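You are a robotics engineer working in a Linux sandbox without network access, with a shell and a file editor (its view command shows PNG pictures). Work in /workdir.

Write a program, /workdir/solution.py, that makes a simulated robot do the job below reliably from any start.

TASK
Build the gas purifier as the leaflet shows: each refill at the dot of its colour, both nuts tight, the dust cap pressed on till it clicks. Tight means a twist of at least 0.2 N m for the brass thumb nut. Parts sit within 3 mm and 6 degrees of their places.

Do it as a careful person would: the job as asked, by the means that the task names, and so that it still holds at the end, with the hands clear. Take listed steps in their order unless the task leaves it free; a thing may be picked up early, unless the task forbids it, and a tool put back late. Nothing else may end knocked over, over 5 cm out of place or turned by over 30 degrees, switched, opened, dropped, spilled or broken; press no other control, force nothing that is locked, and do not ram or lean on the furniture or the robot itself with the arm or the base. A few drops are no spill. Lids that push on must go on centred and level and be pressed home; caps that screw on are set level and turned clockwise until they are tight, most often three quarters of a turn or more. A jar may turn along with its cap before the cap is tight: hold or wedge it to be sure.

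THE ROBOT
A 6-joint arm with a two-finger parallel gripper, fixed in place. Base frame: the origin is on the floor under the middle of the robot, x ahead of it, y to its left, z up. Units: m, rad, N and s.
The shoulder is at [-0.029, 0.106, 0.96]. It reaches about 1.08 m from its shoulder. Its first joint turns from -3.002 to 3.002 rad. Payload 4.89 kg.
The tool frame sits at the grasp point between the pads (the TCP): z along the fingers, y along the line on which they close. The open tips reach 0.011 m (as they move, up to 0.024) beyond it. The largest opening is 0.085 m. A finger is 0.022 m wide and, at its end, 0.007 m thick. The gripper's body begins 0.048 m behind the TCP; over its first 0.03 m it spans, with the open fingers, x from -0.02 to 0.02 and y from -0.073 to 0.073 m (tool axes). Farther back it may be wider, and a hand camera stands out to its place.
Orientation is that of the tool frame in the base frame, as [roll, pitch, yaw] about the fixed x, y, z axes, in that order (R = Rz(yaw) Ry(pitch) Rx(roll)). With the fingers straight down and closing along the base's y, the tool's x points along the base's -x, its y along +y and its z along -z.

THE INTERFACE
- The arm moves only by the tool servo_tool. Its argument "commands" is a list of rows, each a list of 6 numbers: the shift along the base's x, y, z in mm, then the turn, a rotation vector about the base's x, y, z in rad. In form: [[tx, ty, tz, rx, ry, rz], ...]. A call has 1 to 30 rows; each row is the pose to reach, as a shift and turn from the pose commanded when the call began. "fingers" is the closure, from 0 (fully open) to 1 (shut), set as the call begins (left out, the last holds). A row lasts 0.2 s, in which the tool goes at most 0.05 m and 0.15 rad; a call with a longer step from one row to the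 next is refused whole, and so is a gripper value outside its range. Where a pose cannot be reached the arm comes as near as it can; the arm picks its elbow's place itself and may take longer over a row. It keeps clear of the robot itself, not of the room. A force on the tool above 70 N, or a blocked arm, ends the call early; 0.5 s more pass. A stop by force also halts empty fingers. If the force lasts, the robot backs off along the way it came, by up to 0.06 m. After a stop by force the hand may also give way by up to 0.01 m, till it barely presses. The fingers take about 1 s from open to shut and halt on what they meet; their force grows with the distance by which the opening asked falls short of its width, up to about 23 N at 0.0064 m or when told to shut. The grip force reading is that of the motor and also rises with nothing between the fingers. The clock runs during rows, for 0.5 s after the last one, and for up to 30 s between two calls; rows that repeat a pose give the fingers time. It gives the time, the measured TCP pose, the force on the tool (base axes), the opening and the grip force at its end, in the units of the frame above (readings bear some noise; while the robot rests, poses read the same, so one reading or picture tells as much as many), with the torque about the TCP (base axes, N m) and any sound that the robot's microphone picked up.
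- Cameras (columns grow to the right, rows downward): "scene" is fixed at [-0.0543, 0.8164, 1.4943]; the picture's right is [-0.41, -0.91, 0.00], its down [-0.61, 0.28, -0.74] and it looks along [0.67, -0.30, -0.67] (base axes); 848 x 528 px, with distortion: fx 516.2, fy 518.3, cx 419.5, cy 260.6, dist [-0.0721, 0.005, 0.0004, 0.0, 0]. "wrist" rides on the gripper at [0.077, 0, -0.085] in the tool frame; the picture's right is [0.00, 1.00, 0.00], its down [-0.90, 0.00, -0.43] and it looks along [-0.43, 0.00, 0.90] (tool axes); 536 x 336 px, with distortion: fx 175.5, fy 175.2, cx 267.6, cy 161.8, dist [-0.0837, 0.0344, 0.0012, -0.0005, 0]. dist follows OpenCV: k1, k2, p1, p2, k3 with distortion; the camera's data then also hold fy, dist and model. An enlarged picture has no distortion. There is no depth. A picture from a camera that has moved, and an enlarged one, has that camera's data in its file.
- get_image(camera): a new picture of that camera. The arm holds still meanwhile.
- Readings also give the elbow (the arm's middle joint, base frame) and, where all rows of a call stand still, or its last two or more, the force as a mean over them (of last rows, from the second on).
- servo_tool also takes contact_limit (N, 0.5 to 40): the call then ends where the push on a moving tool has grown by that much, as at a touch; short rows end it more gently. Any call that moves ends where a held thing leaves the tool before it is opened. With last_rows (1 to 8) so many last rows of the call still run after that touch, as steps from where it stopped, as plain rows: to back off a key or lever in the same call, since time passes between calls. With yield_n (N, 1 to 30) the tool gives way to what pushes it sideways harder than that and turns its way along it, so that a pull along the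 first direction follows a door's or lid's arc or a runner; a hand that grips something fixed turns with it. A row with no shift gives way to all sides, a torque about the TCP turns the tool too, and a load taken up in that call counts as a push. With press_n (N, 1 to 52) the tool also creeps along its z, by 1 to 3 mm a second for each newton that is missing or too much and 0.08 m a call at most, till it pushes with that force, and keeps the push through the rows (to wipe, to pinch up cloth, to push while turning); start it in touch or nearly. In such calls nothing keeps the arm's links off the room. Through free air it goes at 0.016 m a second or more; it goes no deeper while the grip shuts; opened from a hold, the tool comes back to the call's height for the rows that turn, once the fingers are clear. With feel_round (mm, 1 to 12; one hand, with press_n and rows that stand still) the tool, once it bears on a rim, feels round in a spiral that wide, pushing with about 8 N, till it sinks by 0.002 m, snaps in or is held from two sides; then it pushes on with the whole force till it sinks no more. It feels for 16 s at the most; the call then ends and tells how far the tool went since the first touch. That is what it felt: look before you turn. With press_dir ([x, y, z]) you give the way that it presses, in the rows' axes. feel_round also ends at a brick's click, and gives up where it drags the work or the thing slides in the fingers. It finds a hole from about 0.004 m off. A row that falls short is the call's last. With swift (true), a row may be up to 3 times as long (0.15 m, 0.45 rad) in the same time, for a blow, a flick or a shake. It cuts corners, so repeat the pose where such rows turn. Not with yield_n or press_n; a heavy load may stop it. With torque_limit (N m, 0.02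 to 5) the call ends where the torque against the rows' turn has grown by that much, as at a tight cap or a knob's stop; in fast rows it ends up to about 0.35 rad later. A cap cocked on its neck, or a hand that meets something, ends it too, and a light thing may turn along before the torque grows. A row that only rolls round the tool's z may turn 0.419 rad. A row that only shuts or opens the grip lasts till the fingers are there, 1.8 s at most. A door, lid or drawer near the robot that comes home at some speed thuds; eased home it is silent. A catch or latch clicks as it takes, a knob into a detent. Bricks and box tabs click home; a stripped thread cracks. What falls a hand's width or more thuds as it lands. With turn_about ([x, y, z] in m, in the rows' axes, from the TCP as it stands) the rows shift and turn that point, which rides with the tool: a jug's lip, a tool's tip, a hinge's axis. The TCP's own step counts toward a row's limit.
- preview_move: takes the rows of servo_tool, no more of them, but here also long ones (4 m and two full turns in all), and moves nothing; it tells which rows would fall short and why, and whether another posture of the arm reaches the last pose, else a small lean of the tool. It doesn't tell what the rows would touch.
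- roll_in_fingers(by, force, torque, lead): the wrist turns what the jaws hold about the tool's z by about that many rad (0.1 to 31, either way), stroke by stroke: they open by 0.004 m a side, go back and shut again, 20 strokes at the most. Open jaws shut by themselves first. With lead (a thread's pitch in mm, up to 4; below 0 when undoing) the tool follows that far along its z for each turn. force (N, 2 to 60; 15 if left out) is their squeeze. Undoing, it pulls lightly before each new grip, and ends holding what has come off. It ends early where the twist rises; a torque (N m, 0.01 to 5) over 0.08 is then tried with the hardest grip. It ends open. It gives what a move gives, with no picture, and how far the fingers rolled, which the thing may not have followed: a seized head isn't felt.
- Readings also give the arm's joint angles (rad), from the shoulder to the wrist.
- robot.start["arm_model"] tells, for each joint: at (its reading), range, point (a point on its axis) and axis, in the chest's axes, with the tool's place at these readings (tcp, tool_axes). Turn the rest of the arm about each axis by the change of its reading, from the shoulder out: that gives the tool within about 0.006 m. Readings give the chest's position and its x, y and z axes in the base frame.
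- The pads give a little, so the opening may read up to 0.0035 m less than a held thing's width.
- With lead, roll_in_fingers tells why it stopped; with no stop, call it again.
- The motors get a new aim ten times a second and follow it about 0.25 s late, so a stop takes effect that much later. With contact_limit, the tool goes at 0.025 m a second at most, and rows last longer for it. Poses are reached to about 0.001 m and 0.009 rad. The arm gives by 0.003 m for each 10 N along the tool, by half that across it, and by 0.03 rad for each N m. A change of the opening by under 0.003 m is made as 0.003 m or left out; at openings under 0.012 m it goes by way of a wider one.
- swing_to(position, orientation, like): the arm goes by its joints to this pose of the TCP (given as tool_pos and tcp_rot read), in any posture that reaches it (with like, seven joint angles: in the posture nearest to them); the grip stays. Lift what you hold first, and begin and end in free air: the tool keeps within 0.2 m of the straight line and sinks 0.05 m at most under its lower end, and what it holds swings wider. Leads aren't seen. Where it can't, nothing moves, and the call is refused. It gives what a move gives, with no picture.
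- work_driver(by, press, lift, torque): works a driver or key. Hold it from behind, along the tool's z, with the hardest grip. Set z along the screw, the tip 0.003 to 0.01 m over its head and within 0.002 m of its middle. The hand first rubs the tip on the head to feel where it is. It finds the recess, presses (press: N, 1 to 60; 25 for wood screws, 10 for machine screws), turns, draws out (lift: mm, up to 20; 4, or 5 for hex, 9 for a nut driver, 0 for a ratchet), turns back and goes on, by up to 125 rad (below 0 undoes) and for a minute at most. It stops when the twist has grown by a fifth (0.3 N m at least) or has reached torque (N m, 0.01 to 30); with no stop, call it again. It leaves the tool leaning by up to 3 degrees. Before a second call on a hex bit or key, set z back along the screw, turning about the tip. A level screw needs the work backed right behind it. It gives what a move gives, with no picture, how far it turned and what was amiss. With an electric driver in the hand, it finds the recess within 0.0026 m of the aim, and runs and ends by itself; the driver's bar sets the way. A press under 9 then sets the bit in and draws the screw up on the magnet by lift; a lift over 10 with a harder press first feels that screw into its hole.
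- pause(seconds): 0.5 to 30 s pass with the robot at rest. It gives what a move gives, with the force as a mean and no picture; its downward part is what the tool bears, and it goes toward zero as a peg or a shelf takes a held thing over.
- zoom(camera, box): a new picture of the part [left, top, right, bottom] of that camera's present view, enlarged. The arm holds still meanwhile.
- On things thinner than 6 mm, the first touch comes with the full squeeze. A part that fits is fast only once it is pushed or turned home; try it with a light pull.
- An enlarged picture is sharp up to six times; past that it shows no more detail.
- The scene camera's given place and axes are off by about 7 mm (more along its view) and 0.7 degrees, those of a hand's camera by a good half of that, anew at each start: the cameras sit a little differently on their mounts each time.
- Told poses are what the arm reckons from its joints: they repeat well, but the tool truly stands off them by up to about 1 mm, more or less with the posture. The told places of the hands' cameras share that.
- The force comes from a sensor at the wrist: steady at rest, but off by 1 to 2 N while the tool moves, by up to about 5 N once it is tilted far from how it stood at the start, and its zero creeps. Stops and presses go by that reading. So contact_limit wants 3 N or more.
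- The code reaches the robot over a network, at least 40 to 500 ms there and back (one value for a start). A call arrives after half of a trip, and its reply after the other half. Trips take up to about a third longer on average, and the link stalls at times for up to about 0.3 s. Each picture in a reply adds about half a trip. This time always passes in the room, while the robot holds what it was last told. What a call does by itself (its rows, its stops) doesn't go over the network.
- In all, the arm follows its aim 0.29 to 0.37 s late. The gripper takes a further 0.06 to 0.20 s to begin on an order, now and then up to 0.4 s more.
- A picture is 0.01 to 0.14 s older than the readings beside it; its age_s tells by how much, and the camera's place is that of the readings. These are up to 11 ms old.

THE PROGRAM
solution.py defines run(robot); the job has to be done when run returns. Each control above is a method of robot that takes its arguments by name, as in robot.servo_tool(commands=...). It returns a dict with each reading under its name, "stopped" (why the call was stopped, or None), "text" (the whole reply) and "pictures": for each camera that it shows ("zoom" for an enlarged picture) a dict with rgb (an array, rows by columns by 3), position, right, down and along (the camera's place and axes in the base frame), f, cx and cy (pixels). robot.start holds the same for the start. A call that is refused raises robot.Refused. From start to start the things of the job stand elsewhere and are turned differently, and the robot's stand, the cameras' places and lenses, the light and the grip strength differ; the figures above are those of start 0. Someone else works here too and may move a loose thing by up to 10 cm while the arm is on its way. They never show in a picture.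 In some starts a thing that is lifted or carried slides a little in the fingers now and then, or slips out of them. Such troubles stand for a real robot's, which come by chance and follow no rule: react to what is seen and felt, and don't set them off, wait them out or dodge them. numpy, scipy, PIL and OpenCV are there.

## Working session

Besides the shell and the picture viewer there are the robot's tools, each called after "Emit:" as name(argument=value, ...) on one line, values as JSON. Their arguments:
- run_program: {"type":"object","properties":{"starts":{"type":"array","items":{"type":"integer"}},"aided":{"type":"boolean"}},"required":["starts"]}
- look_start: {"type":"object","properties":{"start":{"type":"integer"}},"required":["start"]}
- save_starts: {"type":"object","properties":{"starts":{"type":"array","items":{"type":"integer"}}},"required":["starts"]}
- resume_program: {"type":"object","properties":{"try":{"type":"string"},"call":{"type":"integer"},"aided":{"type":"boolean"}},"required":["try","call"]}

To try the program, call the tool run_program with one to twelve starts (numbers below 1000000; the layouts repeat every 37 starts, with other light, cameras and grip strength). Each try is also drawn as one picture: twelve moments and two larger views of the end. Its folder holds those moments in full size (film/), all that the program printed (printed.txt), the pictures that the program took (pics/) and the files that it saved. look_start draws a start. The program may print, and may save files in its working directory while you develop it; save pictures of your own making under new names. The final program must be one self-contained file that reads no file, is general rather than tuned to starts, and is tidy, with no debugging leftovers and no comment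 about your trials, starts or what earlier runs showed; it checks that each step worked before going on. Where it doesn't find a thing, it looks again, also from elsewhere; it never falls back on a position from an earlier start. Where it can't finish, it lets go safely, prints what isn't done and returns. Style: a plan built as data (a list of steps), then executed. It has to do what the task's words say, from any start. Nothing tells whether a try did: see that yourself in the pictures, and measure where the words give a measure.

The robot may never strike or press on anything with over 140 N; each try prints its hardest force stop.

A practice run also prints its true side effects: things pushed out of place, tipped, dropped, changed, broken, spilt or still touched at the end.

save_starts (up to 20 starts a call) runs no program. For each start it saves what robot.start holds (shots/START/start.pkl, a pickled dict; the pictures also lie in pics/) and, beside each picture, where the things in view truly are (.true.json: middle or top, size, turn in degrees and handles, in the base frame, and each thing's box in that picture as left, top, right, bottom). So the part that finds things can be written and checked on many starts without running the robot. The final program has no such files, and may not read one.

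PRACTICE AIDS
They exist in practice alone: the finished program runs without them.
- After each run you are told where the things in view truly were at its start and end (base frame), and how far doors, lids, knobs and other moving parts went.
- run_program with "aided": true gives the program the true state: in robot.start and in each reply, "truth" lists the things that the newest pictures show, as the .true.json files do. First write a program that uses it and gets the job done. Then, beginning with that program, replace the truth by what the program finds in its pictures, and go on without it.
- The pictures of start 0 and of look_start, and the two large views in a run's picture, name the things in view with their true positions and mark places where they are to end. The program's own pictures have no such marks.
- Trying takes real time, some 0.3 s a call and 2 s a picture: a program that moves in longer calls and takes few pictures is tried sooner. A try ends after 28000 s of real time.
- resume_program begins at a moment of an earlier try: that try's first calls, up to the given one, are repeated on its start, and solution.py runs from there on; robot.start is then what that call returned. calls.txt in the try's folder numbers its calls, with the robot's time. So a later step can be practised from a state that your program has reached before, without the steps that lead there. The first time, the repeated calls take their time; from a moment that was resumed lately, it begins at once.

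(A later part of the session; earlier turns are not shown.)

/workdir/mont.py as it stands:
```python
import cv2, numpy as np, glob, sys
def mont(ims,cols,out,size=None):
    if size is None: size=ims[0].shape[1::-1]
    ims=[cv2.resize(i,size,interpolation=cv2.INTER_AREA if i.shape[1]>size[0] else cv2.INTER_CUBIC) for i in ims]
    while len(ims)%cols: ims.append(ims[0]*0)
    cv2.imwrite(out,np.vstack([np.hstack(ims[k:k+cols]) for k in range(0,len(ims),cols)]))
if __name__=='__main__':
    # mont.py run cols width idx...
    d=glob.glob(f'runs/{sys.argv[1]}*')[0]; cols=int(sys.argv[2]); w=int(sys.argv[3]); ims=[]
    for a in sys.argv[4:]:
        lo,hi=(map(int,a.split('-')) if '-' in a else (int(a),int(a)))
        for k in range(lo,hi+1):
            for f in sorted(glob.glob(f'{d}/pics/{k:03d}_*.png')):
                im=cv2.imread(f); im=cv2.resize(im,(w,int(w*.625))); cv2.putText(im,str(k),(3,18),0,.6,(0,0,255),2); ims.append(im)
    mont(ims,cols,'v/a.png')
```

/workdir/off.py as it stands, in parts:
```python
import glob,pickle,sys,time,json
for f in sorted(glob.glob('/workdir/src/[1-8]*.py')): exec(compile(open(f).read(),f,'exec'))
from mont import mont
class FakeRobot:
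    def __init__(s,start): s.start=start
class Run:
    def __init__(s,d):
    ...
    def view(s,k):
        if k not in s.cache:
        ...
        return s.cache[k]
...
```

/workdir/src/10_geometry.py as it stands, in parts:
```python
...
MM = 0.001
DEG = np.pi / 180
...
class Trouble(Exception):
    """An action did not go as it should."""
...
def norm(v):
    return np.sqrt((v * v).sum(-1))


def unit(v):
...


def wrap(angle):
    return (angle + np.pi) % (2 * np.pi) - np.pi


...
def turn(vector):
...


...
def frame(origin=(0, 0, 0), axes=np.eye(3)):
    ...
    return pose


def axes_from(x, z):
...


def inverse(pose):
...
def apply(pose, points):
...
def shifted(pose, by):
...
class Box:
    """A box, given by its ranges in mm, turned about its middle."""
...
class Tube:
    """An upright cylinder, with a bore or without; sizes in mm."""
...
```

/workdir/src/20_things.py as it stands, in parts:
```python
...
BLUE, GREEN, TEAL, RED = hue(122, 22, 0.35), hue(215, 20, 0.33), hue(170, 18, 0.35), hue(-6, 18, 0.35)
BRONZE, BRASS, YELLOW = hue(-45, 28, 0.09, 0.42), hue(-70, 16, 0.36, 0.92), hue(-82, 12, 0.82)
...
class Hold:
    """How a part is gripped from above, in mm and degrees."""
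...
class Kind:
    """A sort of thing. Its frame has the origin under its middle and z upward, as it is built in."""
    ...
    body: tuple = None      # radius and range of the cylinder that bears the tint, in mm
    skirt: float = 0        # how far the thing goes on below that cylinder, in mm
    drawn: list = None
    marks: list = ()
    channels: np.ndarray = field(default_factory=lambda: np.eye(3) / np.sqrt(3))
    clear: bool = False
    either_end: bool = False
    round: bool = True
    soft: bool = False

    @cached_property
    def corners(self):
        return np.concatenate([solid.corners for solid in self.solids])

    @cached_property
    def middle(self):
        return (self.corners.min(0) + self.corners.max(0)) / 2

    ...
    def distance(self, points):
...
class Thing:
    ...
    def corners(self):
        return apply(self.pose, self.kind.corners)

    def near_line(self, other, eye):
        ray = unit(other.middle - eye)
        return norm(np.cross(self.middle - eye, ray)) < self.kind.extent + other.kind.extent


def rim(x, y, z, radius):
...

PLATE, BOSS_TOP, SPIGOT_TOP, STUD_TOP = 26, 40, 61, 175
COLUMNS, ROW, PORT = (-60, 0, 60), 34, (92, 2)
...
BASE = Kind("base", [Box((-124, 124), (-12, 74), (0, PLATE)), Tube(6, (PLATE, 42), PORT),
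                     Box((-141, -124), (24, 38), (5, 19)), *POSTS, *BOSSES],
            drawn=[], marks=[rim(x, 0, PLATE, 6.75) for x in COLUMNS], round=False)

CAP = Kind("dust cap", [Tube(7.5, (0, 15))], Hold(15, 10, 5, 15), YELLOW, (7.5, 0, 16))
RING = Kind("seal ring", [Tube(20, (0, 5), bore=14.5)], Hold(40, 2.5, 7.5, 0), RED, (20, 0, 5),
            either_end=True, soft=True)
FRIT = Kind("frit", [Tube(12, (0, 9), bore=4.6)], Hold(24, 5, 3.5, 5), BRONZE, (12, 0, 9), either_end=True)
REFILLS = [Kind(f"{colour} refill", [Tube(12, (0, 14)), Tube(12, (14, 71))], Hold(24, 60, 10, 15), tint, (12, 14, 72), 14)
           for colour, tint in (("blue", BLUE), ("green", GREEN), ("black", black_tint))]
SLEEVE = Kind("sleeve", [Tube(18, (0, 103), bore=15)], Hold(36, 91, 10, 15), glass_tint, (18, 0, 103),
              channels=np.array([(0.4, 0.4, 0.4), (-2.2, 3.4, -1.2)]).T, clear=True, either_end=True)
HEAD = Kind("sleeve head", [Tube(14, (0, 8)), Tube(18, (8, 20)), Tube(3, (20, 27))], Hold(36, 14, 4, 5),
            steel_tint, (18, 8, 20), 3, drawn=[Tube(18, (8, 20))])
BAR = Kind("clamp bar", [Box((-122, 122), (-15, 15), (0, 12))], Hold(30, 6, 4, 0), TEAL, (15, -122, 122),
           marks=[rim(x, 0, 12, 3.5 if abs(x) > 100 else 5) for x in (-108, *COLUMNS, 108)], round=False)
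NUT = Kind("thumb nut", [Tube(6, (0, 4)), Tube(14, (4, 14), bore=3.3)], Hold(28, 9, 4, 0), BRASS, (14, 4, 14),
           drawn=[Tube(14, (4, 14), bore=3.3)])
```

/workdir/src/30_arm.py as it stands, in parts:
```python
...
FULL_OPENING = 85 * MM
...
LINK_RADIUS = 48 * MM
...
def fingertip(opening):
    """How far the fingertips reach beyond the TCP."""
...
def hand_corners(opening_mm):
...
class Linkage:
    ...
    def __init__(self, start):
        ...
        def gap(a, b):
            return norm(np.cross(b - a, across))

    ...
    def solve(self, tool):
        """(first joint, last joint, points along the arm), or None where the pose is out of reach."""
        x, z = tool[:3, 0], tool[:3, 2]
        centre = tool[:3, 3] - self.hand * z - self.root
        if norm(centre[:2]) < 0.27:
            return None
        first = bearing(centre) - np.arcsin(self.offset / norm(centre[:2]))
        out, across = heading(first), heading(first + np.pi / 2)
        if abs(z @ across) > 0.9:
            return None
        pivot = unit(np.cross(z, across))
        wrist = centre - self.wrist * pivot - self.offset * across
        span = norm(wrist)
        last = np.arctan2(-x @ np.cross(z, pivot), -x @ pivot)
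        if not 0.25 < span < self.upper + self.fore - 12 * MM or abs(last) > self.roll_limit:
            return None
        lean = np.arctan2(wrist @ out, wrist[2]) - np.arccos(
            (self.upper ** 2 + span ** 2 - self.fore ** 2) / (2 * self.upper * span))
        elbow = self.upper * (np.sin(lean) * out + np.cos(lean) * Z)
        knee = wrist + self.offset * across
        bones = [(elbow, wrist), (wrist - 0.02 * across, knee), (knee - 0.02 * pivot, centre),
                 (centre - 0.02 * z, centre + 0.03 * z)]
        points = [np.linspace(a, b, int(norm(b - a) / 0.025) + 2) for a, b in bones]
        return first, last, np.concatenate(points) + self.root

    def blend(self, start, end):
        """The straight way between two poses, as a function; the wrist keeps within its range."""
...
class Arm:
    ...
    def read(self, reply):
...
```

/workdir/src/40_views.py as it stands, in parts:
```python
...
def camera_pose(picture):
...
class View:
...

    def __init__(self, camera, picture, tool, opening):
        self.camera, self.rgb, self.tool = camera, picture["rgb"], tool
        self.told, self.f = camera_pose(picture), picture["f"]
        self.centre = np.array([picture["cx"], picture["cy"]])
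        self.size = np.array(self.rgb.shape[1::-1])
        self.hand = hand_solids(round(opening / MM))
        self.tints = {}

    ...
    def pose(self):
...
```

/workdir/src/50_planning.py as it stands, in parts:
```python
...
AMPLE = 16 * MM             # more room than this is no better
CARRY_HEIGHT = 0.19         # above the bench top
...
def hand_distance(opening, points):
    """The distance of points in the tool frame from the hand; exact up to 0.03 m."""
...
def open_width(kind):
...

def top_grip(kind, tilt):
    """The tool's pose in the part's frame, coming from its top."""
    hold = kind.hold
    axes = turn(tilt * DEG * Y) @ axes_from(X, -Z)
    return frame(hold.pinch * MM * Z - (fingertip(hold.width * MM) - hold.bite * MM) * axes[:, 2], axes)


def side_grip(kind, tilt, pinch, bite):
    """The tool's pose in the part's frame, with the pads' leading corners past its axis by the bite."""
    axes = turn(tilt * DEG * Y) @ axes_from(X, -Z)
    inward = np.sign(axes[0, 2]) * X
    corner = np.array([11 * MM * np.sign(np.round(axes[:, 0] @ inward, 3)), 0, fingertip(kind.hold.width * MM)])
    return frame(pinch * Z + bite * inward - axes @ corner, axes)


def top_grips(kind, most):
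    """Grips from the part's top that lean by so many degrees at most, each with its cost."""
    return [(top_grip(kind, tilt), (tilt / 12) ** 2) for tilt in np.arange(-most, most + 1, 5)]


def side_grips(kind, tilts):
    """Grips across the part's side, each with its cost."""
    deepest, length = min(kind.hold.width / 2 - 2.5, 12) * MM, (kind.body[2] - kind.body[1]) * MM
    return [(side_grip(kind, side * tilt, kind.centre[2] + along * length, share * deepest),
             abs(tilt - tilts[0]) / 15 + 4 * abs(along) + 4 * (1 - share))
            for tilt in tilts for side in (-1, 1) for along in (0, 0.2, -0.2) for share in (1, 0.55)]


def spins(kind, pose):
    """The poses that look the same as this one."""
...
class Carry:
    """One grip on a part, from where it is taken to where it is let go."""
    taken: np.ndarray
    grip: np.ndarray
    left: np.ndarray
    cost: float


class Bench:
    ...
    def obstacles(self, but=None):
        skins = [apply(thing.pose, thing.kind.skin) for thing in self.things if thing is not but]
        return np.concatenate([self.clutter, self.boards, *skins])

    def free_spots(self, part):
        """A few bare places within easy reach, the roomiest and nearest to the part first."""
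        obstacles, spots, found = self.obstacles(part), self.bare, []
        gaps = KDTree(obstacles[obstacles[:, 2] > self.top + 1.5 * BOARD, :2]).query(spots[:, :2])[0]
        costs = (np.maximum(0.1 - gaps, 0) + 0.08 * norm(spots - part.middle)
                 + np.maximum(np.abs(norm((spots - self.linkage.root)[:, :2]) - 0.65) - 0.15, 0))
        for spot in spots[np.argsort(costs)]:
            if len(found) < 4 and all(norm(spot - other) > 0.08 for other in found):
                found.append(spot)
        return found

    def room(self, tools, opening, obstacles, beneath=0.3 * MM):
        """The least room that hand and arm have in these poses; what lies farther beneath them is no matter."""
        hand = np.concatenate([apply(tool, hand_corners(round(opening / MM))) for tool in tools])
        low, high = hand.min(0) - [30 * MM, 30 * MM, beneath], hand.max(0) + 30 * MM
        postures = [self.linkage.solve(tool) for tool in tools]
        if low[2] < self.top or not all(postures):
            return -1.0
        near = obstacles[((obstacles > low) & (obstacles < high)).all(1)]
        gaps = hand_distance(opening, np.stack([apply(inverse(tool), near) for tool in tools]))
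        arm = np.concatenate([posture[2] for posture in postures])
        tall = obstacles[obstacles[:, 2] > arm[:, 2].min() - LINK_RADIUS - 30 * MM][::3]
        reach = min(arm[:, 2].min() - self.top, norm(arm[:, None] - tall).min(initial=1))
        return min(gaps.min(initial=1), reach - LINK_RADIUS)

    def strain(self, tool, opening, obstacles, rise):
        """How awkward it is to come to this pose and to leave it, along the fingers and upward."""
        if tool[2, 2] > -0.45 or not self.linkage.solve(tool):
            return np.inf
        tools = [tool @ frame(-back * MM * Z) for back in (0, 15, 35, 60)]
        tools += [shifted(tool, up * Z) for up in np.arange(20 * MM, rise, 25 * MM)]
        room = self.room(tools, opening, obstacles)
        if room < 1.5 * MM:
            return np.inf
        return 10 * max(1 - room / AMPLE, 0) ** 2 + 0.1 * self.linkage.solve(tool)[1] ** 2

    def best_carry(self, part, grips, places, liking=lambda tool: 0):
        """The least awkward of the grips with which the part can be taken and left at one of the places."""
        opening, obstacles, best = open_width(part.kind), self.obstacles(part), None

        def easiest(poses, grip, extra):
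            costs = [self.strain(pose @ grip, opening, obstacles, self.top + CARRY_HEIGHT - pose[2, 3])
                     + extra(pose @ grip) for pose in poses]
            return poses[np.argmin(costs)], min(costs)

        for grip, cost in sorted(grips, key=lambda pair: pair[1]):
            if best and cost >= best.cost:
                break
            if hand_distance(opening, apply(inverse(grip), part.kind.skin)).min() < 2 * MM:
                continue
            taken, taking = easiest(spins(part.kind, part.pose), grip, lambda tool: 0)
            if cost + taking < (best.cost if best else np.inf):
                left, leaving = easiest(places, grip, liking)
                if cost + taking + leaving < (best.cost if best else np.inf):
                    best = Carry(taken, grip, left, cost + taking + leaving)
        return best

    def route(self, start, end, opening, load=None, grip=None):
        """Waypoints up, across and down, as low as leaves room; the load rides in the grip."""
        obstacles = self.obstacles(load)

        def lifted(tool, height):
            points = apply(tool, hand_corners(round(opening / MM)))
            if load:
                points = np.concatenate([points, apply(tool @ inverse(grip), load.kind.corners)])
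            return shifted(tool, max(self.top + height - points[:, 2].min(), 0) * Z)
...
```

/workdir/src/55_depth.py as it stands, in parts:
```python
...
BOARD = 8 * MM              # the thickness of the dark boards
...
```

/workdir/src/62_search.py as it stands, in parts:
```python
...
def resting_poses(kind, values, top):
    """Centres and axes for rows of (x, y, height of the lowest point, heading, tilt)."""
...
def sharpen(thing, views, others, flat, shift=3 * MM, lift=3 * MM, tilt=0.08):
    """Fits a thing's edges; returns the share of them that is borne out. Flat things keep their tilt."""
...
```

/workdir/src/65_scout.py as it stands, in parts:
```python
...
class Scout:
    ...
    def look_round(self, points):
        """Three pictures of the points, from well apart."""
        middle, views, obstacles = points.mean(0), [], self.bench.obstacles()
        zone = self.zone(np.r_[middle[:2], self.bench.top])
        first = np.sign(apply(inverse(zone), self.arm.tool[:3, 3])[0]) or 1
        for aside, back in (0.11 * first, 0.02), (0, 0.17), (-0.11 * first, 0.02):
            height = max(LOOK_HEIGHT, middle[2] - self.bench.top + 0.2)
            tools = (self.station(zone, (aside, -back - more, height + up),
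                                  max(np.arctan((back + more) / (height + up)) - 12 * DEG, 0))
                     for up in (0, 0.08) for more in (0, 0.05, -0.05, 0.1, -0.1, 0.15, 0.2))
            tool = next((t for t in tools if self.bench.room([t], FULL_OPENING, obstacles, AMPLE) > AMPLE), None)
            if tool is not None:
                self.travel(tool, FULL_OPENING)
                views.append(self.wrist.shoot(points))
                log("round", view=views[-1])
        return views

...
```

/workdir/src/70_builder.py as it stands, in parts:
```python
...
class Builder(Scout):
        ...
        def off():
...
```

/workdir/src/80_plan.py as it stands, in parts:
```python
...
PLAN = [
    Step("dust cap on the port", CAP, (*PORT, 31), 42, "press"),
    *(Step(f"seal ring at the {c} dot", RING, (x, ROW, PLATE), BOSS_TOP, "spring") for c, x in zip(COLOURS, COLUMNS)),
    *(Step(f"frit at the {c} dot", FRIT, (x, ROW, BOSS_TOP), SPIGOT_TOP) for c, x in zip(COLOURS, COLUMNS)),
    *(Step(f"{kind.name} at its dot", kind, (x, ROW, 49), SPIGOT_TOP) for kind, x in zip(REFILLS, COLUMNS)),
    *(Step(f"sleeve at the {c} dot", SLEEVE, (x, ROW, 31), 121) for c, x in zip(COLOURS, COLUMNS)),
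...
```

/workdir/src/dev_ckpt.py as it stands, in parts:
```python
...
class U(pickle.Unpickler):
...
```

View /workdir/v/a.png

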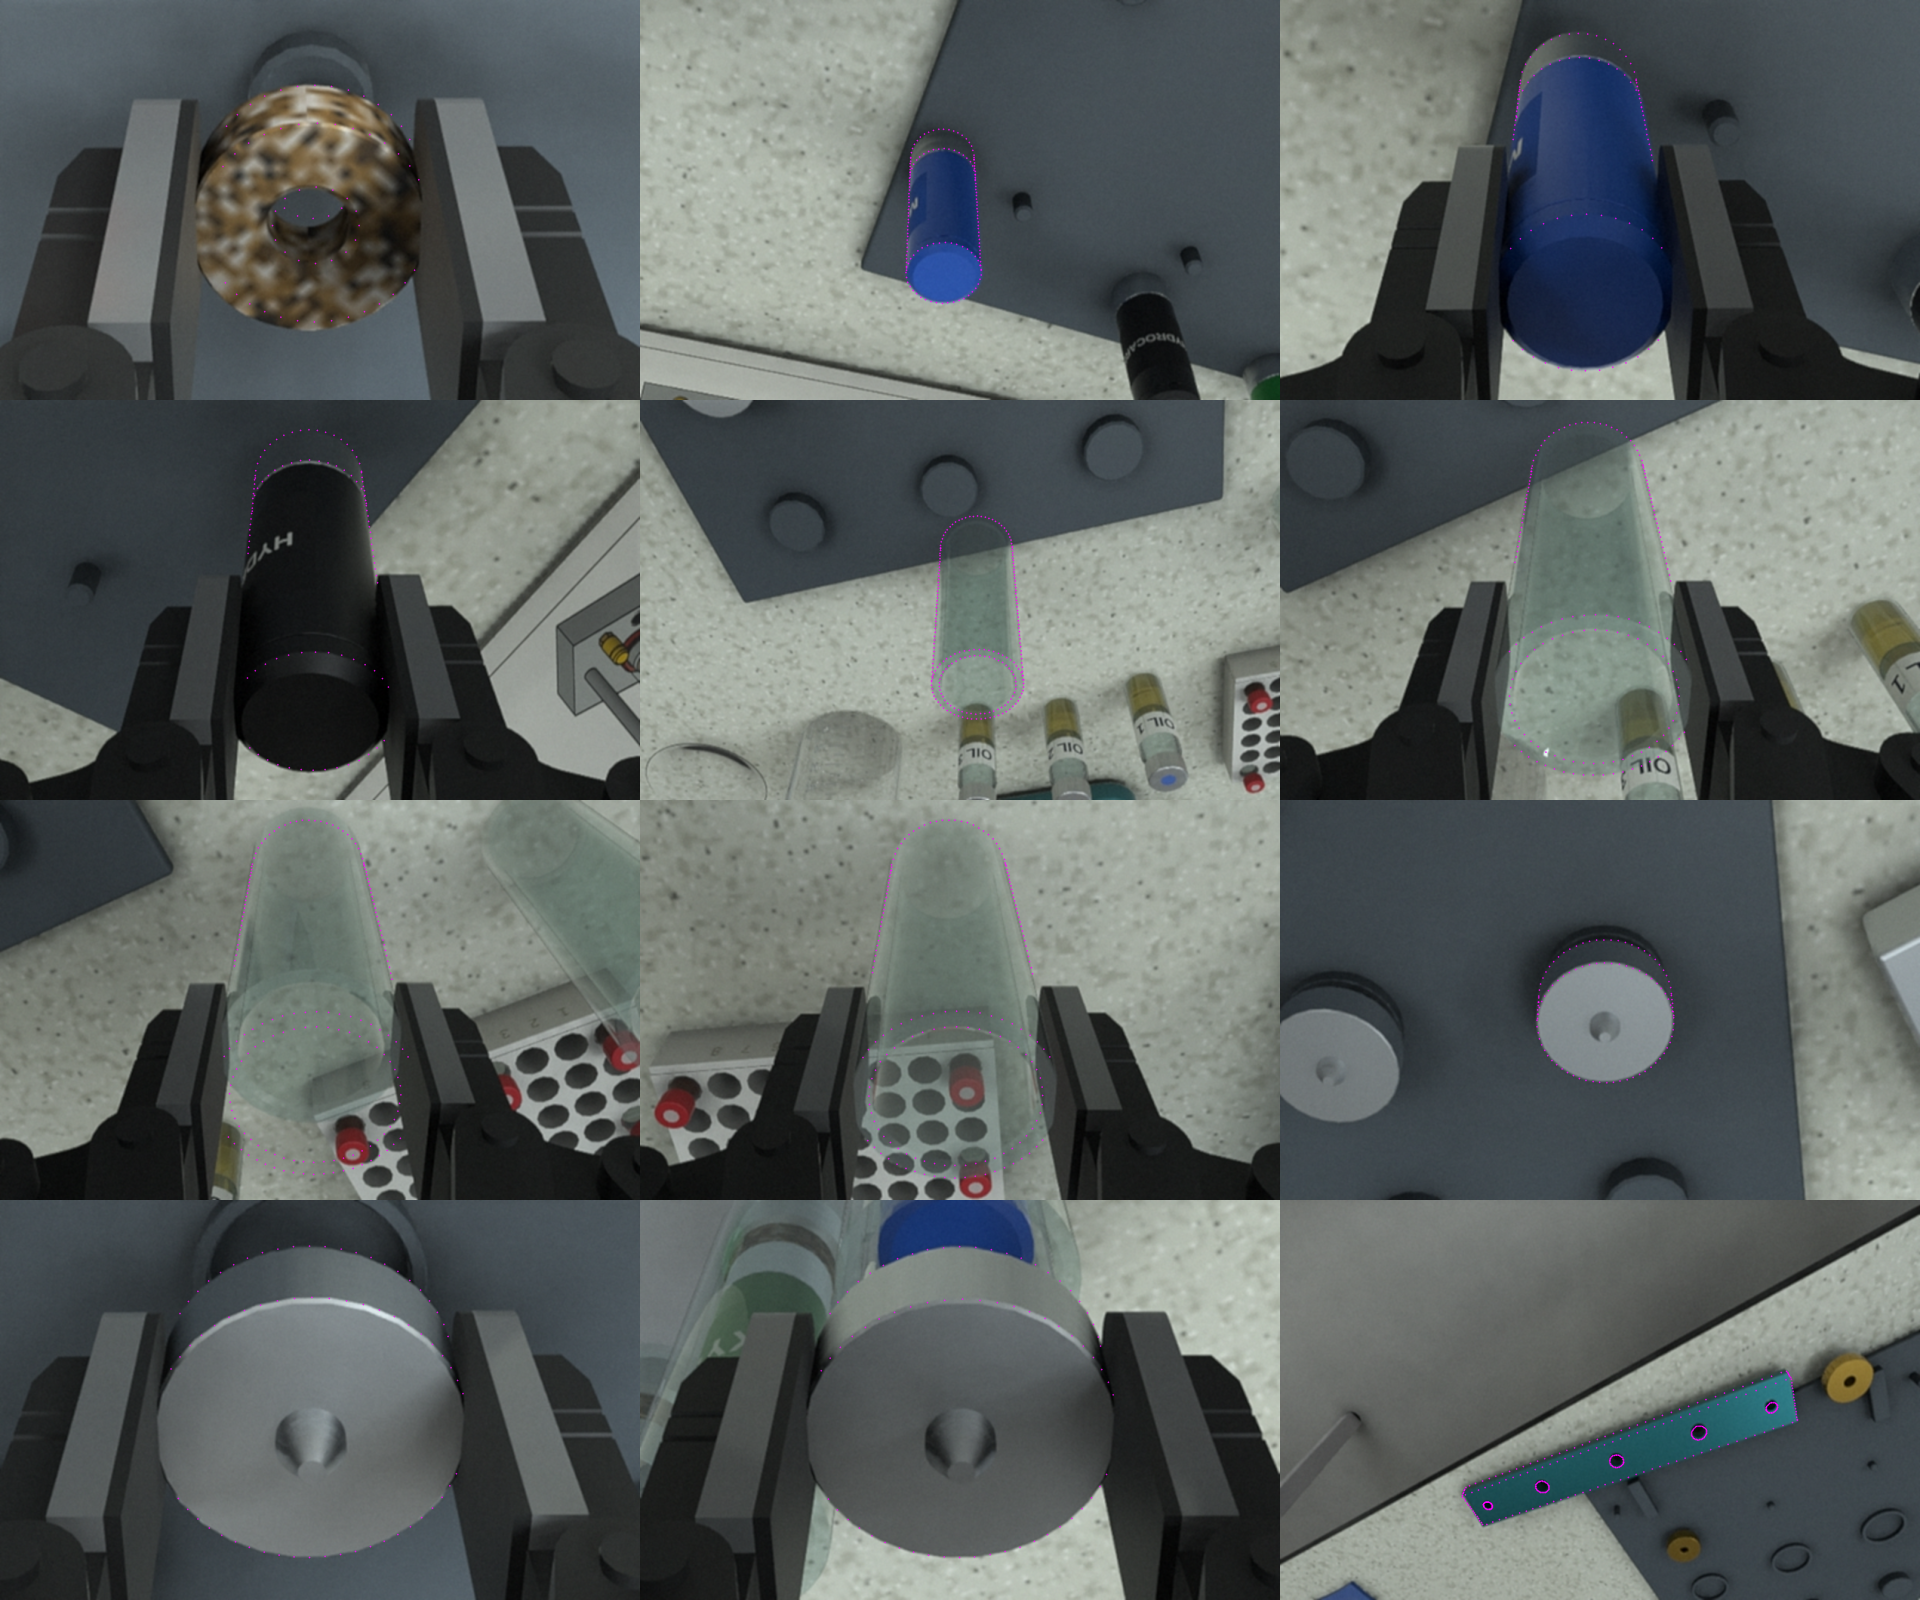

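```bash
cd /workdir && python3 - <<'E'
import json,glob
seen={}
for f in glob.glob('shots/*/**/*.true.json',recursive=True):
    J=json.load(open(f)); J=J if isinstance(J,list) else J['things']
    for t in J:
        if t['name'] not in seen: seen[t['name']]=t
for k,t in seen.items(): print(k,{a:b for a,b in t.items() if a not in('name','box')})
E
cat > v/t15.py <<'E'
exec(open('/workdir/off.py').read())
S={}
for R in [Run(d) for d in sorted(glob.glob('/workdir/runs/031_start*'))]:
    for e in R.log:
        if e['tag']=='seek':
            n,p=e['things'][0]; k=e['view']; vs=[R.view(j) for j in (k-1,k,k+1) if any(x['tag']=='round' and x['view']==j for x in R.log)]
            S.setdefault(n.split()[-1],[]).append((R,vs,p,n))
def test(key,kinds,true):
    for label,mk in kinds:
        out=[]
        for R,vs,p,n in S[key]:
            T=Thing(mk(n),p.copy()); sh=sharpen(T,vs,(),True); low=(T.corners[:,2].min()-R.base.pose[2,3])/MM
            out.append((sh,low-min(true,key=lambda t:abs(t-low))))
        out=np.array(out); print(key,label,'share %.2f'%out[:,0].mean(),'bias %.2f sd %.2f'%(out[:,1].mean(),out[:,1].std()),len(out),flush=True)
test('refill',[((f,b,r),lambda n,f=f,b=b,r=r:Kind(n,[Tube(12,(0,f)),Tube(12,(f,b)),Tube(r,(b,72))],drawn=[Tube(12,(0,f)),Tube(12,(f,b))],marks=[rim(0,0,72,r)])) for f in (11,12,13,14) for b in (68,69) for r in (9.5,10)],(0,8))
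test('sleeve',[((h,b),lambda n,h=h,b=b:Kind(n,[Tube(18,(0,h),bore=b)],channels=SLEEVE.channels)) for h in (100,101,102) for b in (15,15.5,16)],(0,8))
test('frit',[((h,r,b),lambda n,h=h,r=r,b=b:Kind(n,[Tube(r,(0,h),bore=b)])) for h in (6,7,8) for r in (12,12.4) for b in (4.2,4.6)],(14,))
E
timeout 550 python3 v/t15.py
```

```text
purifier base {'centre': [0.536, 0.47, 0.838], 'size': [0.265, 0.086, 0.175], 'yaw': -135.0, 'tilt': 0, 'foot_top_z': [0.75, 0.925]}
red seal ring {'centre': [0.259, 0.638, 0.768], 'size': [0.04, 0.04, 0.005], 'yaw': -47.0, 'tilt': 0, 'foot_top_z': [0.766, 0.771]}
bronze frit {'centre': [0.31, 0.686, 0.768], 'size': [0.025, 0.024, 0.009], 'yaw': -47.0, 'tilt': 0, 'foot_top_z': [0.764, 0.773]}
blue moisture refill {'centre': [0.466, 0.717, 0.794], 'size': [0.024, 0.024, 0.072], 'yaw': 176.0, 'tilt': 0, 'foot_top_z': [0.758, 0.83]}
clear sleeve {'centre': [0.725, 0.461, 0.801], 'size': [0.036, 0.036, 0.103], 'yaw': 133.0, 'tilt': 0, 'foot_top_z': [0.75, 0.853]}
sleeve head {'centre': [0.735, 0.29, 0.772], 'size': [0.036, 0.036, 0.028], 'yaw': -45.0, 'tilt': 0, 'foot_top_z': [0.758, 0.786]}
green oxygen refill {'centre': [0.365, 0.771, 0.794], 'size': [0.024, 0.024, 0.072], 'yaw': 139.0, 'tilt': 0, 'foot_top_z': [0.758, 0.83]}
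black hydrocarbon refill {'centre': [0.416, 0.759, 0.794], 'size': [0.024, 0.024, 0.072], 'yaw': -137.0, 'tilt': 0, 'foot_top_z': [0.758, 0.83]}
refill (11, 68, 9.5) share 0.48 bias 0.08 sd 0.39 12
refill (11, 68, 10) share 0.50 bias -0.32 sd 0.59 12
refill (11, 69, 9.5) share 0.50 bias -0.75 sd 0.33 12
refill (11, 69, 10) share 0.55 bias -0.86 sd 0.31 12
refill (12, 68, 9.5) share 0.49 bias 0.15 sd 0.46 12
refill (12, 68, 10) share 0.52 bias -0.26 sd 0.63 12
refill (12, 69, 9.5) share 0.52 bias -0.80 sd 0.36 12
refill (12, 69, 10) share 0.57 bias -0.93 sd 0.34 12
refill (13, 68, 9.5) share 0.54 bias 0.34 sd 0.34 12
refill (13, 68, 10) share 0.55 bias 0.12 sd 0.42 12
refill (13, 69, 9.5) share 0.52 bias -0.75 sd 0.37 12
refill (13, 69, 10) share 0.56 bias -0.84 sd 0.34 12
refill (14, 68, 9.5) share 0.56 bias -0.11 sd 0.37 12
refill (14, 68, 10) share 0.58 bias -0.43 sd 0.46 12
refill (14, 69, 9.5) share 0.59 bias -0.66 sd 0.34 12
refill (14, 69, 10) share 0.63 bias -0.77 sd 0.31 12
sleeve (100, 15) share 0.42 bias 0.24 sd 0.73 11
sleeve (100, 15.5) share 0.39 bias -0.83 sd 0.71 11
sleeve (100, 16) share 0.39 bias -1.05 sd 0.66 11
sleeve (101, 15) share 0.47 bias -0.01 sd 0.20 11
sleeve (101, 15.5) share 0.47 bias 0.01 sd 0.22 11
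sleeve (101, 16) share 0.44 bias -0.30 sd 0.83 11
sleeve (102, 15) share 0.48 bias -0.91 sd 0.25 11
sleeve (102, 15.5) share 0.48 bias -0.86 sd 0.24 11
sleeve (102, 16) share 0.46 bias -0.89 sd 0.26 11
frit (6, 12, 4.2) share 0.56 bias -0.18 sd 0.88 12
frit (6, 12, 4.6) share 0.55 bias -0.30 sd 0.78 12
frit (6, 12.4, 4.2) share 0.69 bias 0.90 sd 0.36 12
frit (6, 12.4, 4.6) share 0.63 bias 0.81 sd 0.35 12
frit (7, 12, 4.2) share 0.58 bias -0.75 sd 0.31 12
frit (7, 12, 4.6) share 0.56 bias -0.88 sd 0.35 12
frit (7, 12.4, 4.2) share 0.70 bias 0.10 sd 0.28 12
frit (7, 12.4, 4.6) share 0.66 bias 0.16 sd 0.28 12
frit (8, 12, 4.2) share 0.61 bias -1.69 sd 0.37 12
frit (8, 12, 4.6) share 0.59 bias -1.68 sd 0.48 12
frit (8, 12.4, 4.2) share 0.73 bias -0.88 sd 0.29 12
frit (8, 12.4, 4.6) share 0.70 bias -0.69 sd 0.28 12
```

```bash
cd /workdir && python3 - <<'E'
import re
def sub(path,a,b,n=1):
    s=open(path).read(); assert a in s,(path,a); open(path,'w').write(s.replace(a,b) if n==0 else s.replace(a,b,n))
s=open('src/20_things.py').read()
a=s.index('CAP = Kind('); 
s=s[:a]+'''CAP = Kind("dust cap", [Tube(7.5, (0, 15))], Hold(15, 10, 5, 15), YELLOW, (7.5, 0, 16))
RING = Kind("seal ring", [Tube(20, (0, 5), bore=14.5)], Hold(39.5, 2.5, 0.7, 0), RED, (20, 0, 5), either_end=True)
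FRIT = Kind("frit", [Tube(12.4, (0, 9), bore=4.2)], Hold(24.5, 5, 3.5, 5), BRONZE, (12.4, 0, 9),
            drawn=[Tube(12.4, (0.8, 8.2), bore=4.2)], either_end=True)
REFILLS = [Kind(f"{colour} refill", [Tube(12, (0, 69)), Tube(10, (69, 72))], Hold(24, 58, 12, 15), tint, (12, 14, 72), 14,
                drawn=[Tube(12, (0, 14)), Tube(12, (14, 68.7))], marks=[rim(0, 0, 72, 10)])
           for colour, tint in (("blue", BLUE), ("green", GREEN), ("black", black_tint))]
SLEEVE = Kind("sleeve", [Tube(18, (0, 102.5), bore=15)], Hold(35.5, 88, 12, 15), glass_tint, (18, 0, 102.5),
              drawn=[Tube(18, (0.8, 101.7), bore=15.3)], channels=np.array([(0.4, 0.4, 0.4), (-2.2, 3.4, -1.2)]).T,
              clear=True, either_end=True)
HEAD = Kind("sleeve head", [Tube(14, (0, 8)), Tube(18, (8, 20)), Tube(2, (20, 28))], Hold(35.5, 14, 4, 5),
            steel_tint, (18, 8, 20), 3, drawn=[Tube(18, (8, 20))])
BAR = Kind("clamp bar", [Box((-122, 122), (-15, 15), (0, 12))], Hold(30, 6, 4, 0), TEAL, (15, -122, 122),
           marks=[rim(x, 0, 12, 3.5 if abs(x) > 100 else 5) for x in (-108, *COLUMNS, 108)], round=False)
NUT = Kind("thumb nut", [Tube(6, (0, 4)), Tube(14, (4, 14), bore=3.3)], Hold(28, 9, 4, 0), BRASS, (14, 4, 14),
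           drawn=[Tube(14, (4, 14), bore=3.3)])
'''
s=s.replace("    soft: bool = False\n","").replace("PLATE, BOSS_TOP, SPIGOT_TOP, STUD_TOP = 26, 40, 61, 175","PLATE, BOSS_TOP, SPIGOT_TOP, STUD_TOP = 26, 40, 61, 175")
s=s.replace('''        return apply(self.pose, self.kind.corners)

''','''        return apply(self.pose, self.kind.corners)

    @property
    def upright(self):
        return (abs(self.pose[2, 2]) if self.kind.either_end else self.pose[2, 2]) > 0.85

''')
open('src/20_things.py','w').write(s)

sub('src/40_views.py','''    def __init__(self, camera, picture, tool, opening):
        self.camera, self.rgb, self.tool = camera, picture["rgb"], tool
        self.told, self.f = camera_pose(picture), picture["f"]
''','''    def __init__(self, camera, picture, tool, opening):
        self.camera, self.rgb, self.tool = camera, picture["rgb"], tool
        self.told, self.f = camera_pose(picture), picture["f"]
        if camera.name == "wrist":      # its place is taken from the tool's, by which the arm is steered
            self.told[:3, 3] = tool[:3, 3] - self.told[:3, :3] @ inverse(camera.mount)[:3, 3]
''')

s=open('src/50_planning.py').read()
a=s.index('def top_grip('); b=s.index('def side_grip(')
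s=s[:a]+'''def top_grip(kind, tilt=0, higher=0, along=0):
    """The tool's pose in the part's frame, coming from its top; in degrees and mm."""
    hold = kind.hold
    axes = turn(tilt * DEG * Y) @ axes_from(X, -Z)
    pinch = np.array([along, 0, hold.pinch + higher]) * MM
    return frame(pinch - (fingertip(hold.width * MM) - hold.bite * MM) * axes[:, 2], axes)


'''+s[b:]
a=s.index('def top_grips('); b=s.index('def side_grips(')
s=s[:a]+'''def top_grips(kind):
    """Grips from the part's top, each with its cost."""
    if not kind.round:
        return [(top_grip(kind, 0, higher, along), higher + abs(along) / 8)
                for higher in (0, 2.5, 4.5, 6.5) for along in (0, 15, -15, 30, -30)]
    return [(top_grip(kind, tilt, higher * kind.hold.bite), (tilt / 12) ** 2 + 7 * higher)
            for tilt in range(-kind.hold.tilt, kind.hold.tilt + 1, 5) for higher in (0, 0.6)]


'''+s[b:]
s=s.replace('''def side_grips(kind, tilts):
    """Grips across the part's side, each with its cost."""
''','''def side_grips(kind, tilts=(45, 35, 55, 25, 62)):
    """Grips across the part's side, each with its cost."""
''')
a=s.index('    def strain(')
s=s[:a]+'''    def strain(self, tool, opening, obstacles, rise):
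        """How awkward it is to come to this pose and to leave it, along the fingers and upward."""
        if tool[2, 2] > -0.45 or not self.linkage.solve(tool):
            return np.inf
        tools = [tool @ frame(-back * MM * Z) for back in (0, 15, 35, 60)]
        tools += [shifted(tool, up * Z) for up in np.linspace(0, rise, int(rise / (22 * MM)) + 2)[1:]]
        room = self.room(tools, opening, obstacles)
        if room < 1.5 * MM:
            return np.inf
        return 10 * max(1 - room / AMPLE, 0) ** 2 + 0.1 * self.linkage.solve(tool)[1] ** 2

    def easiest(self, part, poses, grip, obstacles, liking=lambda tool: 0):
        """Of these poses of the part in that grip, the least awkward and its cost."""
        lowest = [apply(pose, part.kind.corners)[:, 2].min() for pose in poses]
        costs = [self.strain(pose @ grip, open_width(part.kind), obstacles, self.top + CARRY_HEIGHT - low)
                 + liking(pose @ grip) for pose, low in zip(poses, lowest)]
        return poses[np.argmin(costs)], min(costs)

    def best_carry(self, part, grips, places, liking=lambda tool: 0):
        """The least awkward of the grips with which the part can be taken and left at one of the places."""
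        obstacles, best, limit = self.obstacles(part), None, np.inf
        for grip, cost in sorted(grips, key=lambda pair: pair[1]):
            if cost >= limit:
                break
            if hand_distance(open_width(part.kind), apply(inverse(grip), part.kind.skin)).min() < 2 * MM:
                continue
            taken, taking = self.easiest(part, spins(part.kind, part.pose), grip, obstacles)
            if cost + taking < limit:
                left, leaving = self.easiest(part, places, grip, obstacles, liking)
                if cost + taking + leaving < limit:
                    best, limit = Carry(taken, grip, left), cost + taking + leaving
                    best.cost = limit
        return best

    def route(self, start, end, opening, load=None, grip=None):
        """Waypoints up, across and down, as low as leaves room; the load rides in the grip."""
        obstacles = self.obstacles(load)

        def lifted(tool, height):
            points = apply(tool, hand_corners(round(opening / MM)))
            if load:
                points = np.concatenate([points, apply(tool @ inverse(grip), load.kind.corners)])
            return shifted(tool, max(self.top + height - points[:, 2].min(), 0) * Z)

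        def room(tool):
            gaps = load.kind.distance(apply(grip @ inverse(tool), obstacles)) if load else [1]
            return min(self.room([tool], opening, obstacles, 10 * MM), np.min(gaps))

        tight = [(0, None)]
        for height in CARRY_HEIGHT + np.array([0, 0.04, 0.08, 0.13, -0.04]):
            a, b = lifted(start, height), lifted(end, height)
            middle = self.linkage.blend(a, b)[0](0.5)
            outward = unit((middle[:3, 3] - self.linkage.root) * [1, 1, 0])
            for way in [a, b], *([a, shifted(middle, by * outward), b] for by in (-0.08, -0.18, 0.12)):
                tight.append((min(map(room, self.linkage.rows(way, 25 * MM, 0.2))), way))
                if tight[-1][0] > 10 * MM:
                    return way + [end]
        way = max(tight, key=lambda pair: pair[0])[1]
        if way is None:
            raise Trouble("there is no free way for the arm")
        return way + [end]
'''
s=s.replace("    left: np.ndarray\n    cost: float\n","    left: np.ndarray\n")
a=s.index('    def free_spots('); b=s.index('    def room(')
s=s[:a]+'''    def loose(self, kind):
        return [thing for thing in self.things if thing.kind is kind and not thing.built_in]

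    def put_first(self, part):
        self.things.sort(key=lambda thing: thing is not part)

    def free_places(self, part, tilt=0):
        """Poses of the part, tilted so far, on a few bare spots within easy reach that are roomy and near it."""
        obstacles, spots, found = self.obstacles(part), self.bare, []
        gaps = KDTree(obstacles[obstacles[:, 2] > self.top + 1.5 * BOARD, :2]).query(spots[:, :2])[0]
        costs = (np.maximum(0.1 - gaps, 0) + 0.08 * norm(spots - part.middle)
                 + np.maximum(np.abs(norm((spots - self.linkage.root)[:, :2]) - 0.65) - 0.15, 0))
        for spot in spots[np.argsort(costs)]:
            if len(found) < 4 and all(norm(spot - other) > 0.08 for other in found):
                found.append(spot)
        rows = np.array([(*spot[:2], 0, yaw * DEG, tilt * DEG) for spot in found for yaw in range(0, 360, 20)])
        return [frame(centre - axes @ part.kind.centre, axes)
                for centre, axes in zip(*resting_poses(part.kind, rows, self.top))]

    def way_round(self, part):
        """A carry that stands the part upright on a bare spot; failing that, one that lays it on its side there."""
        grips = top_grips(part.kind) + (side_grips(part.kind) if part.kind.round else [])
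        carry = self.best_carry(part, grips, self.free_places(part))
        if not carry and not part.upright:
            carry = self.best_carry(part, grips, self.free_places(part, 90) + self.free_places(part, -90))
        return carry

'''+s[b:]
open('src/50_planning.py','w').write(s)
E
cat > v/plan.py <<'E'
exec(open('/workdir/off.py').read())
log=lambda *a,**k:None
exec(open('/workdir/src/dev_ckpt.py').read())
def desc(t,b): return 'tilt %3.0f low %4.1f r %.2f'%(np.arccos(np.clip(t.pose[2,2],-1,1))/DEG,(t.corners[:,2].min()-b.top)/MM,norm((t.middle-b.linkage.root)[:2]))
for n in sys.argv[1:]:
    b=U(open('maps/%02d.pkl'%int(n),'rb')).load(); base=next(t for t in b.things if t.kind is BASE); print('==',n); t0=time.time()
    b.things.sort(key=lambda t:(not t.upright,norm(t.middle-b.linkage.root)))
    for step in PLAN:
        for k in range(6):
            if not b.loose(step.kind): print('  MISSING',step.title); break
            part=b.loose(step.kind)[0]; seat=base.pose@frame(np.array(step.seat)*MM); t1=time.time()
            c=b.best_carry(part,top_grips(part.kind),[p for p in spins(part.kind,seat) if p[2,2]>0],lambda tool: 1.5*(1+tool[:3,0]@base.pose[:3,1]))
            if c:
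                if c.cost>7 or k: print('  %-28s'%step.title,desc(part,b),'cost %.1f'%c.cost,'grip %.0f'%(np.arcsin(c.grip[0,2])/DEG),np.round(c.grip[:3,3]/MM))
                part.pose=seat; part.built_in=True; break
            c=b.way_round(part)
            if c:
                print('  %-28s'%step.title,desc(part,b),'STAGE cost %.1f grip %.0f hand %.0f->%.0f'%(c.cost,np.arcsin(c.grip[0,2])/DEG,*(np.arccos(-(p@c.grip)[2,2])/DEG for p in(c.taken,c.left))),'%.1fs'%(time.time()-t1)); part.pose=c.left
            else:
                print('  %-28s'%step.title,desc(part,b),'NO GRIP'); b.things.remove(part); b.things.append(part)
                if len(b.loose(step.kind))==1: break
    print('  %.0fs'%(time.time()-t0),flush=True)
E
timeout 560 python3 v/plan.py 0 1 2 3 4 5 8 22 24
```

```text
== 0
  sleeve at the green dot      tilt   0 low  1.5 r 0.99 STAGE cost 0.0 grip -45 hand 45->45 4.1s
  sleeve at the green dot      tilt   0 low  0.0 r 0.74 cost 1.6 grip 0 [ 0.  0. 99.]
  sleeve at the black dot      tilt   0 low -0.3 r 1.02 STAGE cost 0.0 grip -45 hand 45->45 4.3s
  sleeve at the black dot      tilt   0 low  0.0 r 0.74 cost 1.8 grip 0 [ 0.  0. 99.]
  51s
== 1
  dust cap on the port         tilt   0 low  7.4 r 0.74 cost 9.8 grip -15 [ 5.  0. 29.]
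  sleeve at the black dot      tilt   0 low -0.2 r 0.98 STAGE cost 0.0 grip -45 hand 45->45 5.5s
  sleeve at the black dot      tilt   0 low  0.0 r 0.71 cost 1.8 grip 0 [ 0.  0. 99.]
  head at the green dot        tilt  25 low  7.7 r 0.81 STAGE cost 8.9 grip -35 hand 27->35 27.5s
  head at the green dot        tilt   0 low  0.0 r 0.60 cost 0.7 grip 0 [ 0.  0. 33.]
  thumb nut at the black end   tilt  90 low -2.0 r 0.80 STAGE cost 8.7 grip -62 hand 28->28 16.7s
  thumb nut at the black end   tilt  90 low  0.0 r 0.63 STAGE cost 0.0 grip -45 hand 45->45 9.3s
  thumb nut at the black end   tilt  90 low  0.0 r 0.63 STAGE cost 0.0 grip -45 hand 45->45 8.9s
  thumb nut at the black end   tilt  90 low  0.0 r 0.63 STAGE cost 0.0 grip -45 hand 45->45 8.8s
  thumb nut at the black end   tilt  90 low  0.0 r 0.63 STAGE cost 0.0 grip -45 hand 45->45 7.0s
  thumb nut at the black end   tilt  90 low  0.0 r 0.63 STAGE cost 0.0 grip -45 hand 45->45 7.5s
  130s
== 2
  sleeve at the green dot      tilt   0 low  5.3 r 0.93 STAGE cost 0.0 grip -45 hand 45->45 4.8s
  sleeve at the green dot      tilt   0 low  0.0 r 0.61 cost 1.4 grip 0 [ 0.  0. 99.]
  sleeve at the black dot      tilt   0 low  1.5 r 1.01 STAGE cost 0.0 grip -45 hand 45->45 4.5s
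  sleeve at the black dot      tilt   0 low  0.0 r 0.60 cost 1.6 grip 0 [ 0.  0. 99.]
  44s
== 3
  black refill at its dot      tilt   0 low -1.6 r 0.84 STAGE cost 8.6 grip -45 hand 45->45 86.7s
  black refill at its dot      tilt   0 low  0.0 r 0.59 cost 0.8 grip 0 [ 0.  0. 70.]
  sleeve at the black dot      tilt  90 low -3.8 r 0.96 STAGE cost 0.1 grip 45 hand 45->45 1.2s
  sleeve at the black dot      tilt   0 low  0.0 r 0.65 cost 1.5 grip 0 [ 0.  0. 99.]
  126s
== 4
  green refill at its dot      tilt   0 low -2.5 r 0.97 STAGE cost 0.0 grip -45 hand 45->45 4.7s
  green refill at its dot      tilt   0 low  0.0 r 0.77 cost 0.4 grip 0 [ 0.  0. 70.]
  black refill at its dot      tilt   0 low  6.4 r 0.89 cost 9.7 grip -15 [ 3.  0. 70.]
  sleeve at the black dot      tilt   0 low -0.7 r 0.93 STAGE cost 0.0 grip -45 hand 45->45 5.4s
  sleeve at the black dot      tilt   0 low  0.0 r 0.80 cost 1.6 grip 0 [ 0.  0. 99.]
  49s
== 5
  green refill at its dot      tilt   0 low  4.5 r 0.91 cost 8.6 grip -15 [ 3.  0. 77.]
  black refill at its dot      tilt   0 low -6.2 r 0.85 NO GRIP
  149s
```

```bash
cd /workdir && python3 - <<'E'
def sub(path,a,b):
    s=open(path).read(); assert a in s,(path,a); open(path,'w').write(s.replace(a,b,1))
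p='src/50_planning.py'
s=open(p).read()
a=s.index('    def room('); b=s.index('    def best_carry(')
s=s[:a]+'''    def room(self, tool, opening, obstacles, beneath=0.3 * MM):
        """The room that hand and arm have in this pose; what lies farther beneath the hand is no matter."""
        hand, posture = apply(tool, hand_corners(round(opening / MM))), self.linkage.solve(tool)
        low, high = hand.min(0) - [AMPLE, AMPLE, beneath], hand.max(0) + AMPLE
        if low[2] < self.top or not posture:
            return -1.0
        near = obstacles.data[obstacles.data[:, 2] > low[2]]
        near = near[((near > low) & (near < high)).all(1)]
        arm = obstacles.query(posture[2], distance_upper_bound=LINK_RADIUS + AMPLE)[0]
        return min(hand_distance(opening, apply(inverse(tool), near)).min(initial=AMPLE),
                   np.minimum(arm, posture[2][:, 2] - self.top).min() - LINK_RADIUS)

    def strain(self, tool, opening, obstacles, rise, limit=np.inf):
        """How cramped it is to come to this pose and to leave it, along the fingers and upward."""
        ups = np.linspace(0, rise, int(rise / (22 * MM)) + 2)[:0:-1]
        way = [tool @ frame(-back * MM * Z) for back in (0, 15, 35, 60)] + [shifted(tool, up * Z) for up in ups]
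        worst = 0
        for pose in way:
            room = self.room(pose, opening, obstacles)
            worst = max(worst, 10 * (1 - room / AMPLE) ** 2)
            if room < 1.5 * MM or worst >= limit:
                return np.inf
        return worst

    def easiest(self, part, poses, grip, obstacles, limit=np.inf, liking=lambda tool: 0):
        """Of these poses of the part in that grip, the least awkward and its cost, if that is under the limit."""
        postures = [(pose, self.linkage.solve(pose @ grip)) for pose in poses if (pose @ grip)[2, 2] < -0.45]
        options = [(0.1 * posture[1] ** 2 + liking(pose @ grip), pose) for pose, posture in postures if posture]
        best = None, np.inf
        for cost, pose in sorted(options, key=lambda pair: pair[0]):
            if cost < limit:
                rise = self.top + CARRY_HEIGHT - apply(pose, part.kind.corners)[:, 2].min()
                cost += self.strain(pose @ grip, open_width(part.kind), obstacles, rise, limit - cost)
            if cost < limit:
                best, limit = (pose, cost), cost
        return best

'''+s[b:]
s=s.replace('''self.easiest(part, spins(part.kind, part.pose), grip, obstacles)
            if cost + taking < limit:
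                left, leaving = self.easiest(part, places, grip, obstacles, liking)
                if cost + taking + leaving < limit:
''','''self.easiest(part, spins(part.kind, part.pose), grip, obstacles, limit - cost)
            if taken is not None:
                left, leaving = self.easiest(part, places, grip, obstacles, limit - cost - taking, liking)
                if left is not None:
''')
s=s.replace("return np.concatenate([self.clutter, self.boards, *skins])","return KDTree(np.concatenate([self.clutter, self.boards, *skins]))")
s=s.replace("obstacles, spots, found = self.obstacles(part), self.bare, []","obstacles, spots, found = self.obstacles(part).data, self.bare, []")
s=s.replace("apply(grip @ inverse(tool), obstacles))","apply(grip @ inverse(tool), obstacles.data))").replace("self.room([tool], opening, obstacles, 10 * MM)","self.room(tool, opening, obstacles, 10 * MM)")
s=s.replace("yaw * DEG, tilt * DEG) for spot in found for yaw in range(0, 360, 20)])\n        return [frame(centre - axes @ part.kind.centre, axes)","yaw * DEG, tilt * DEG) for spot in found for yaw in range(0, 360, 20)])\n        return [frame(centre - axes @ part.kind.centre, axes)")
s=s.replace('''        if not carry and not part.upright:
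            carry = self.best_carry(part, grips, self.free_places(part, 90) + self.free_places(part, -90))''','''        if not carry and part.pose[2, 2] < -0.3:
            carry = self.best_carry(part, grips, self.free_places(part, 90) + self.free_places(part, -90))''')
s=s.replace("failing that, one that lays it on its side there","one that is upside down may first be laid on its side")
open(p,'w').write(s)
sub('src/65_scout.py',"self.bench.room([t], FULL_OPENING, obstacles, AMPLE) > AMPLE","self.bench.room(t, FULL_OPENING, obstacles, AMPLE) >= AMPLE")
sub('src/10_geometry.py','''def wrap(''','''def cross(a, b):
    return a[..., [1, 2, 0]] * b[..., [2, 0, 1]] - a[..., [2, 0, 1]] * b[..., [1, 2, 0]]


def wrap(''')
import glob
for f in glob.glob('src/[1-8]*.py'):
    s=open(f).read(); open(f,'w').write(s.replace('np.cross(','cross('))
sub('src/30_arm.py',"points = [np.linspace(a, b, int(norm(b - a) / 0.025) + 2) for a, b in bones]","points = [a + (b - a) * np.arange(count + 1)[:, None] / count for (a, b), count in zip(bones, (16, 6, 5, 2))]")
E
timeout 560 python3 -m cProfile -s tottime v/plan.py 3 | head -30
```

```text
         527233 function calls (511138 primitive calls) in 1.031 seconds

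   Ordered by: internal time

   ncalls  tottime  percall  cumtime  percall filename:lineno(function)
    67/64    0.086    0.001    0.094    0.001 {built-in method _imp.create_dynamic}
      380    0.078    0.000    0.078    0.000 {built-in method marshal.loads}
       52    0.040    0.001    0.040    0.001 {built-in method builtins.compile}
      751    0.035    0.000    0.035    0.000 {method 'read' of '_io.BufferedReader' objects}
    67/52    0.025    0.000    0.081    0.002 {built-in method _imp.exec_dynamic}
      752    0.019    0.000    0.019    0.000 {built-in method _io.open_code}
    416/1    0.018    0.000    1.033    1.033 {built-in method builtins.exec}
     2104    0.017    0.000    0.017    0.000 {built-in method posix.stat}
  699/112    0.017    0.000    0.047    0.000 _parser.py:511(_parse)
      239    0.016    0.000    0.017    0.000 {built-in method builtins.eval}
  609/571    0.016    0.000    0.066    0.000 {built-in method builtins.__build_class__}
     4604    0.015    0.000    0.021    0.000 <frozen importlib._bootstrap_external>:131(_path_join)
 1288/112    0.014    0.000    0.033    0.000 _compiler.py:37(_compile)
58202/56884    0.013    0.000    0.014    0.000 {built-in method builtins.len}
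      867    0.012    0.000    0.062    0.000 <frozen importlib._bootstrap_external>:1621(find_spec)
    35483    0.011    0.000    0.011    0.000 {built-in method builtins.isinstance}
     1426    0.010    0.000    0.012    0.000 _docscrape.py:86(is_unindented)
     1601    0.010    0.000    0.011    0.000 {method 'sub' of 're.Pattern' objects}
     1408    0.010    0.000    0.022    0.000 _docscrape.py:168(_is_at_section)
      124    0.010    0.000    0.019    0.000 inspect.py:900(cleandoc)
 4017/103    0.009    0.000    0.022    0.000 copy.py:119(deepcopy)
     1854    0.009    0.000    0.032    0.000 _docscrape.py:67(read_to_condition)
      977    0.009    0.000    0.009    0.000 {method 'findall' of 're.Pattern' objects}
    27399    0.009    0.000    0.009    0.000 {method 'append' of 'list' objects}
        1    0.008    0.008    0.008    0.008 numbers.py:292(Rational)
```

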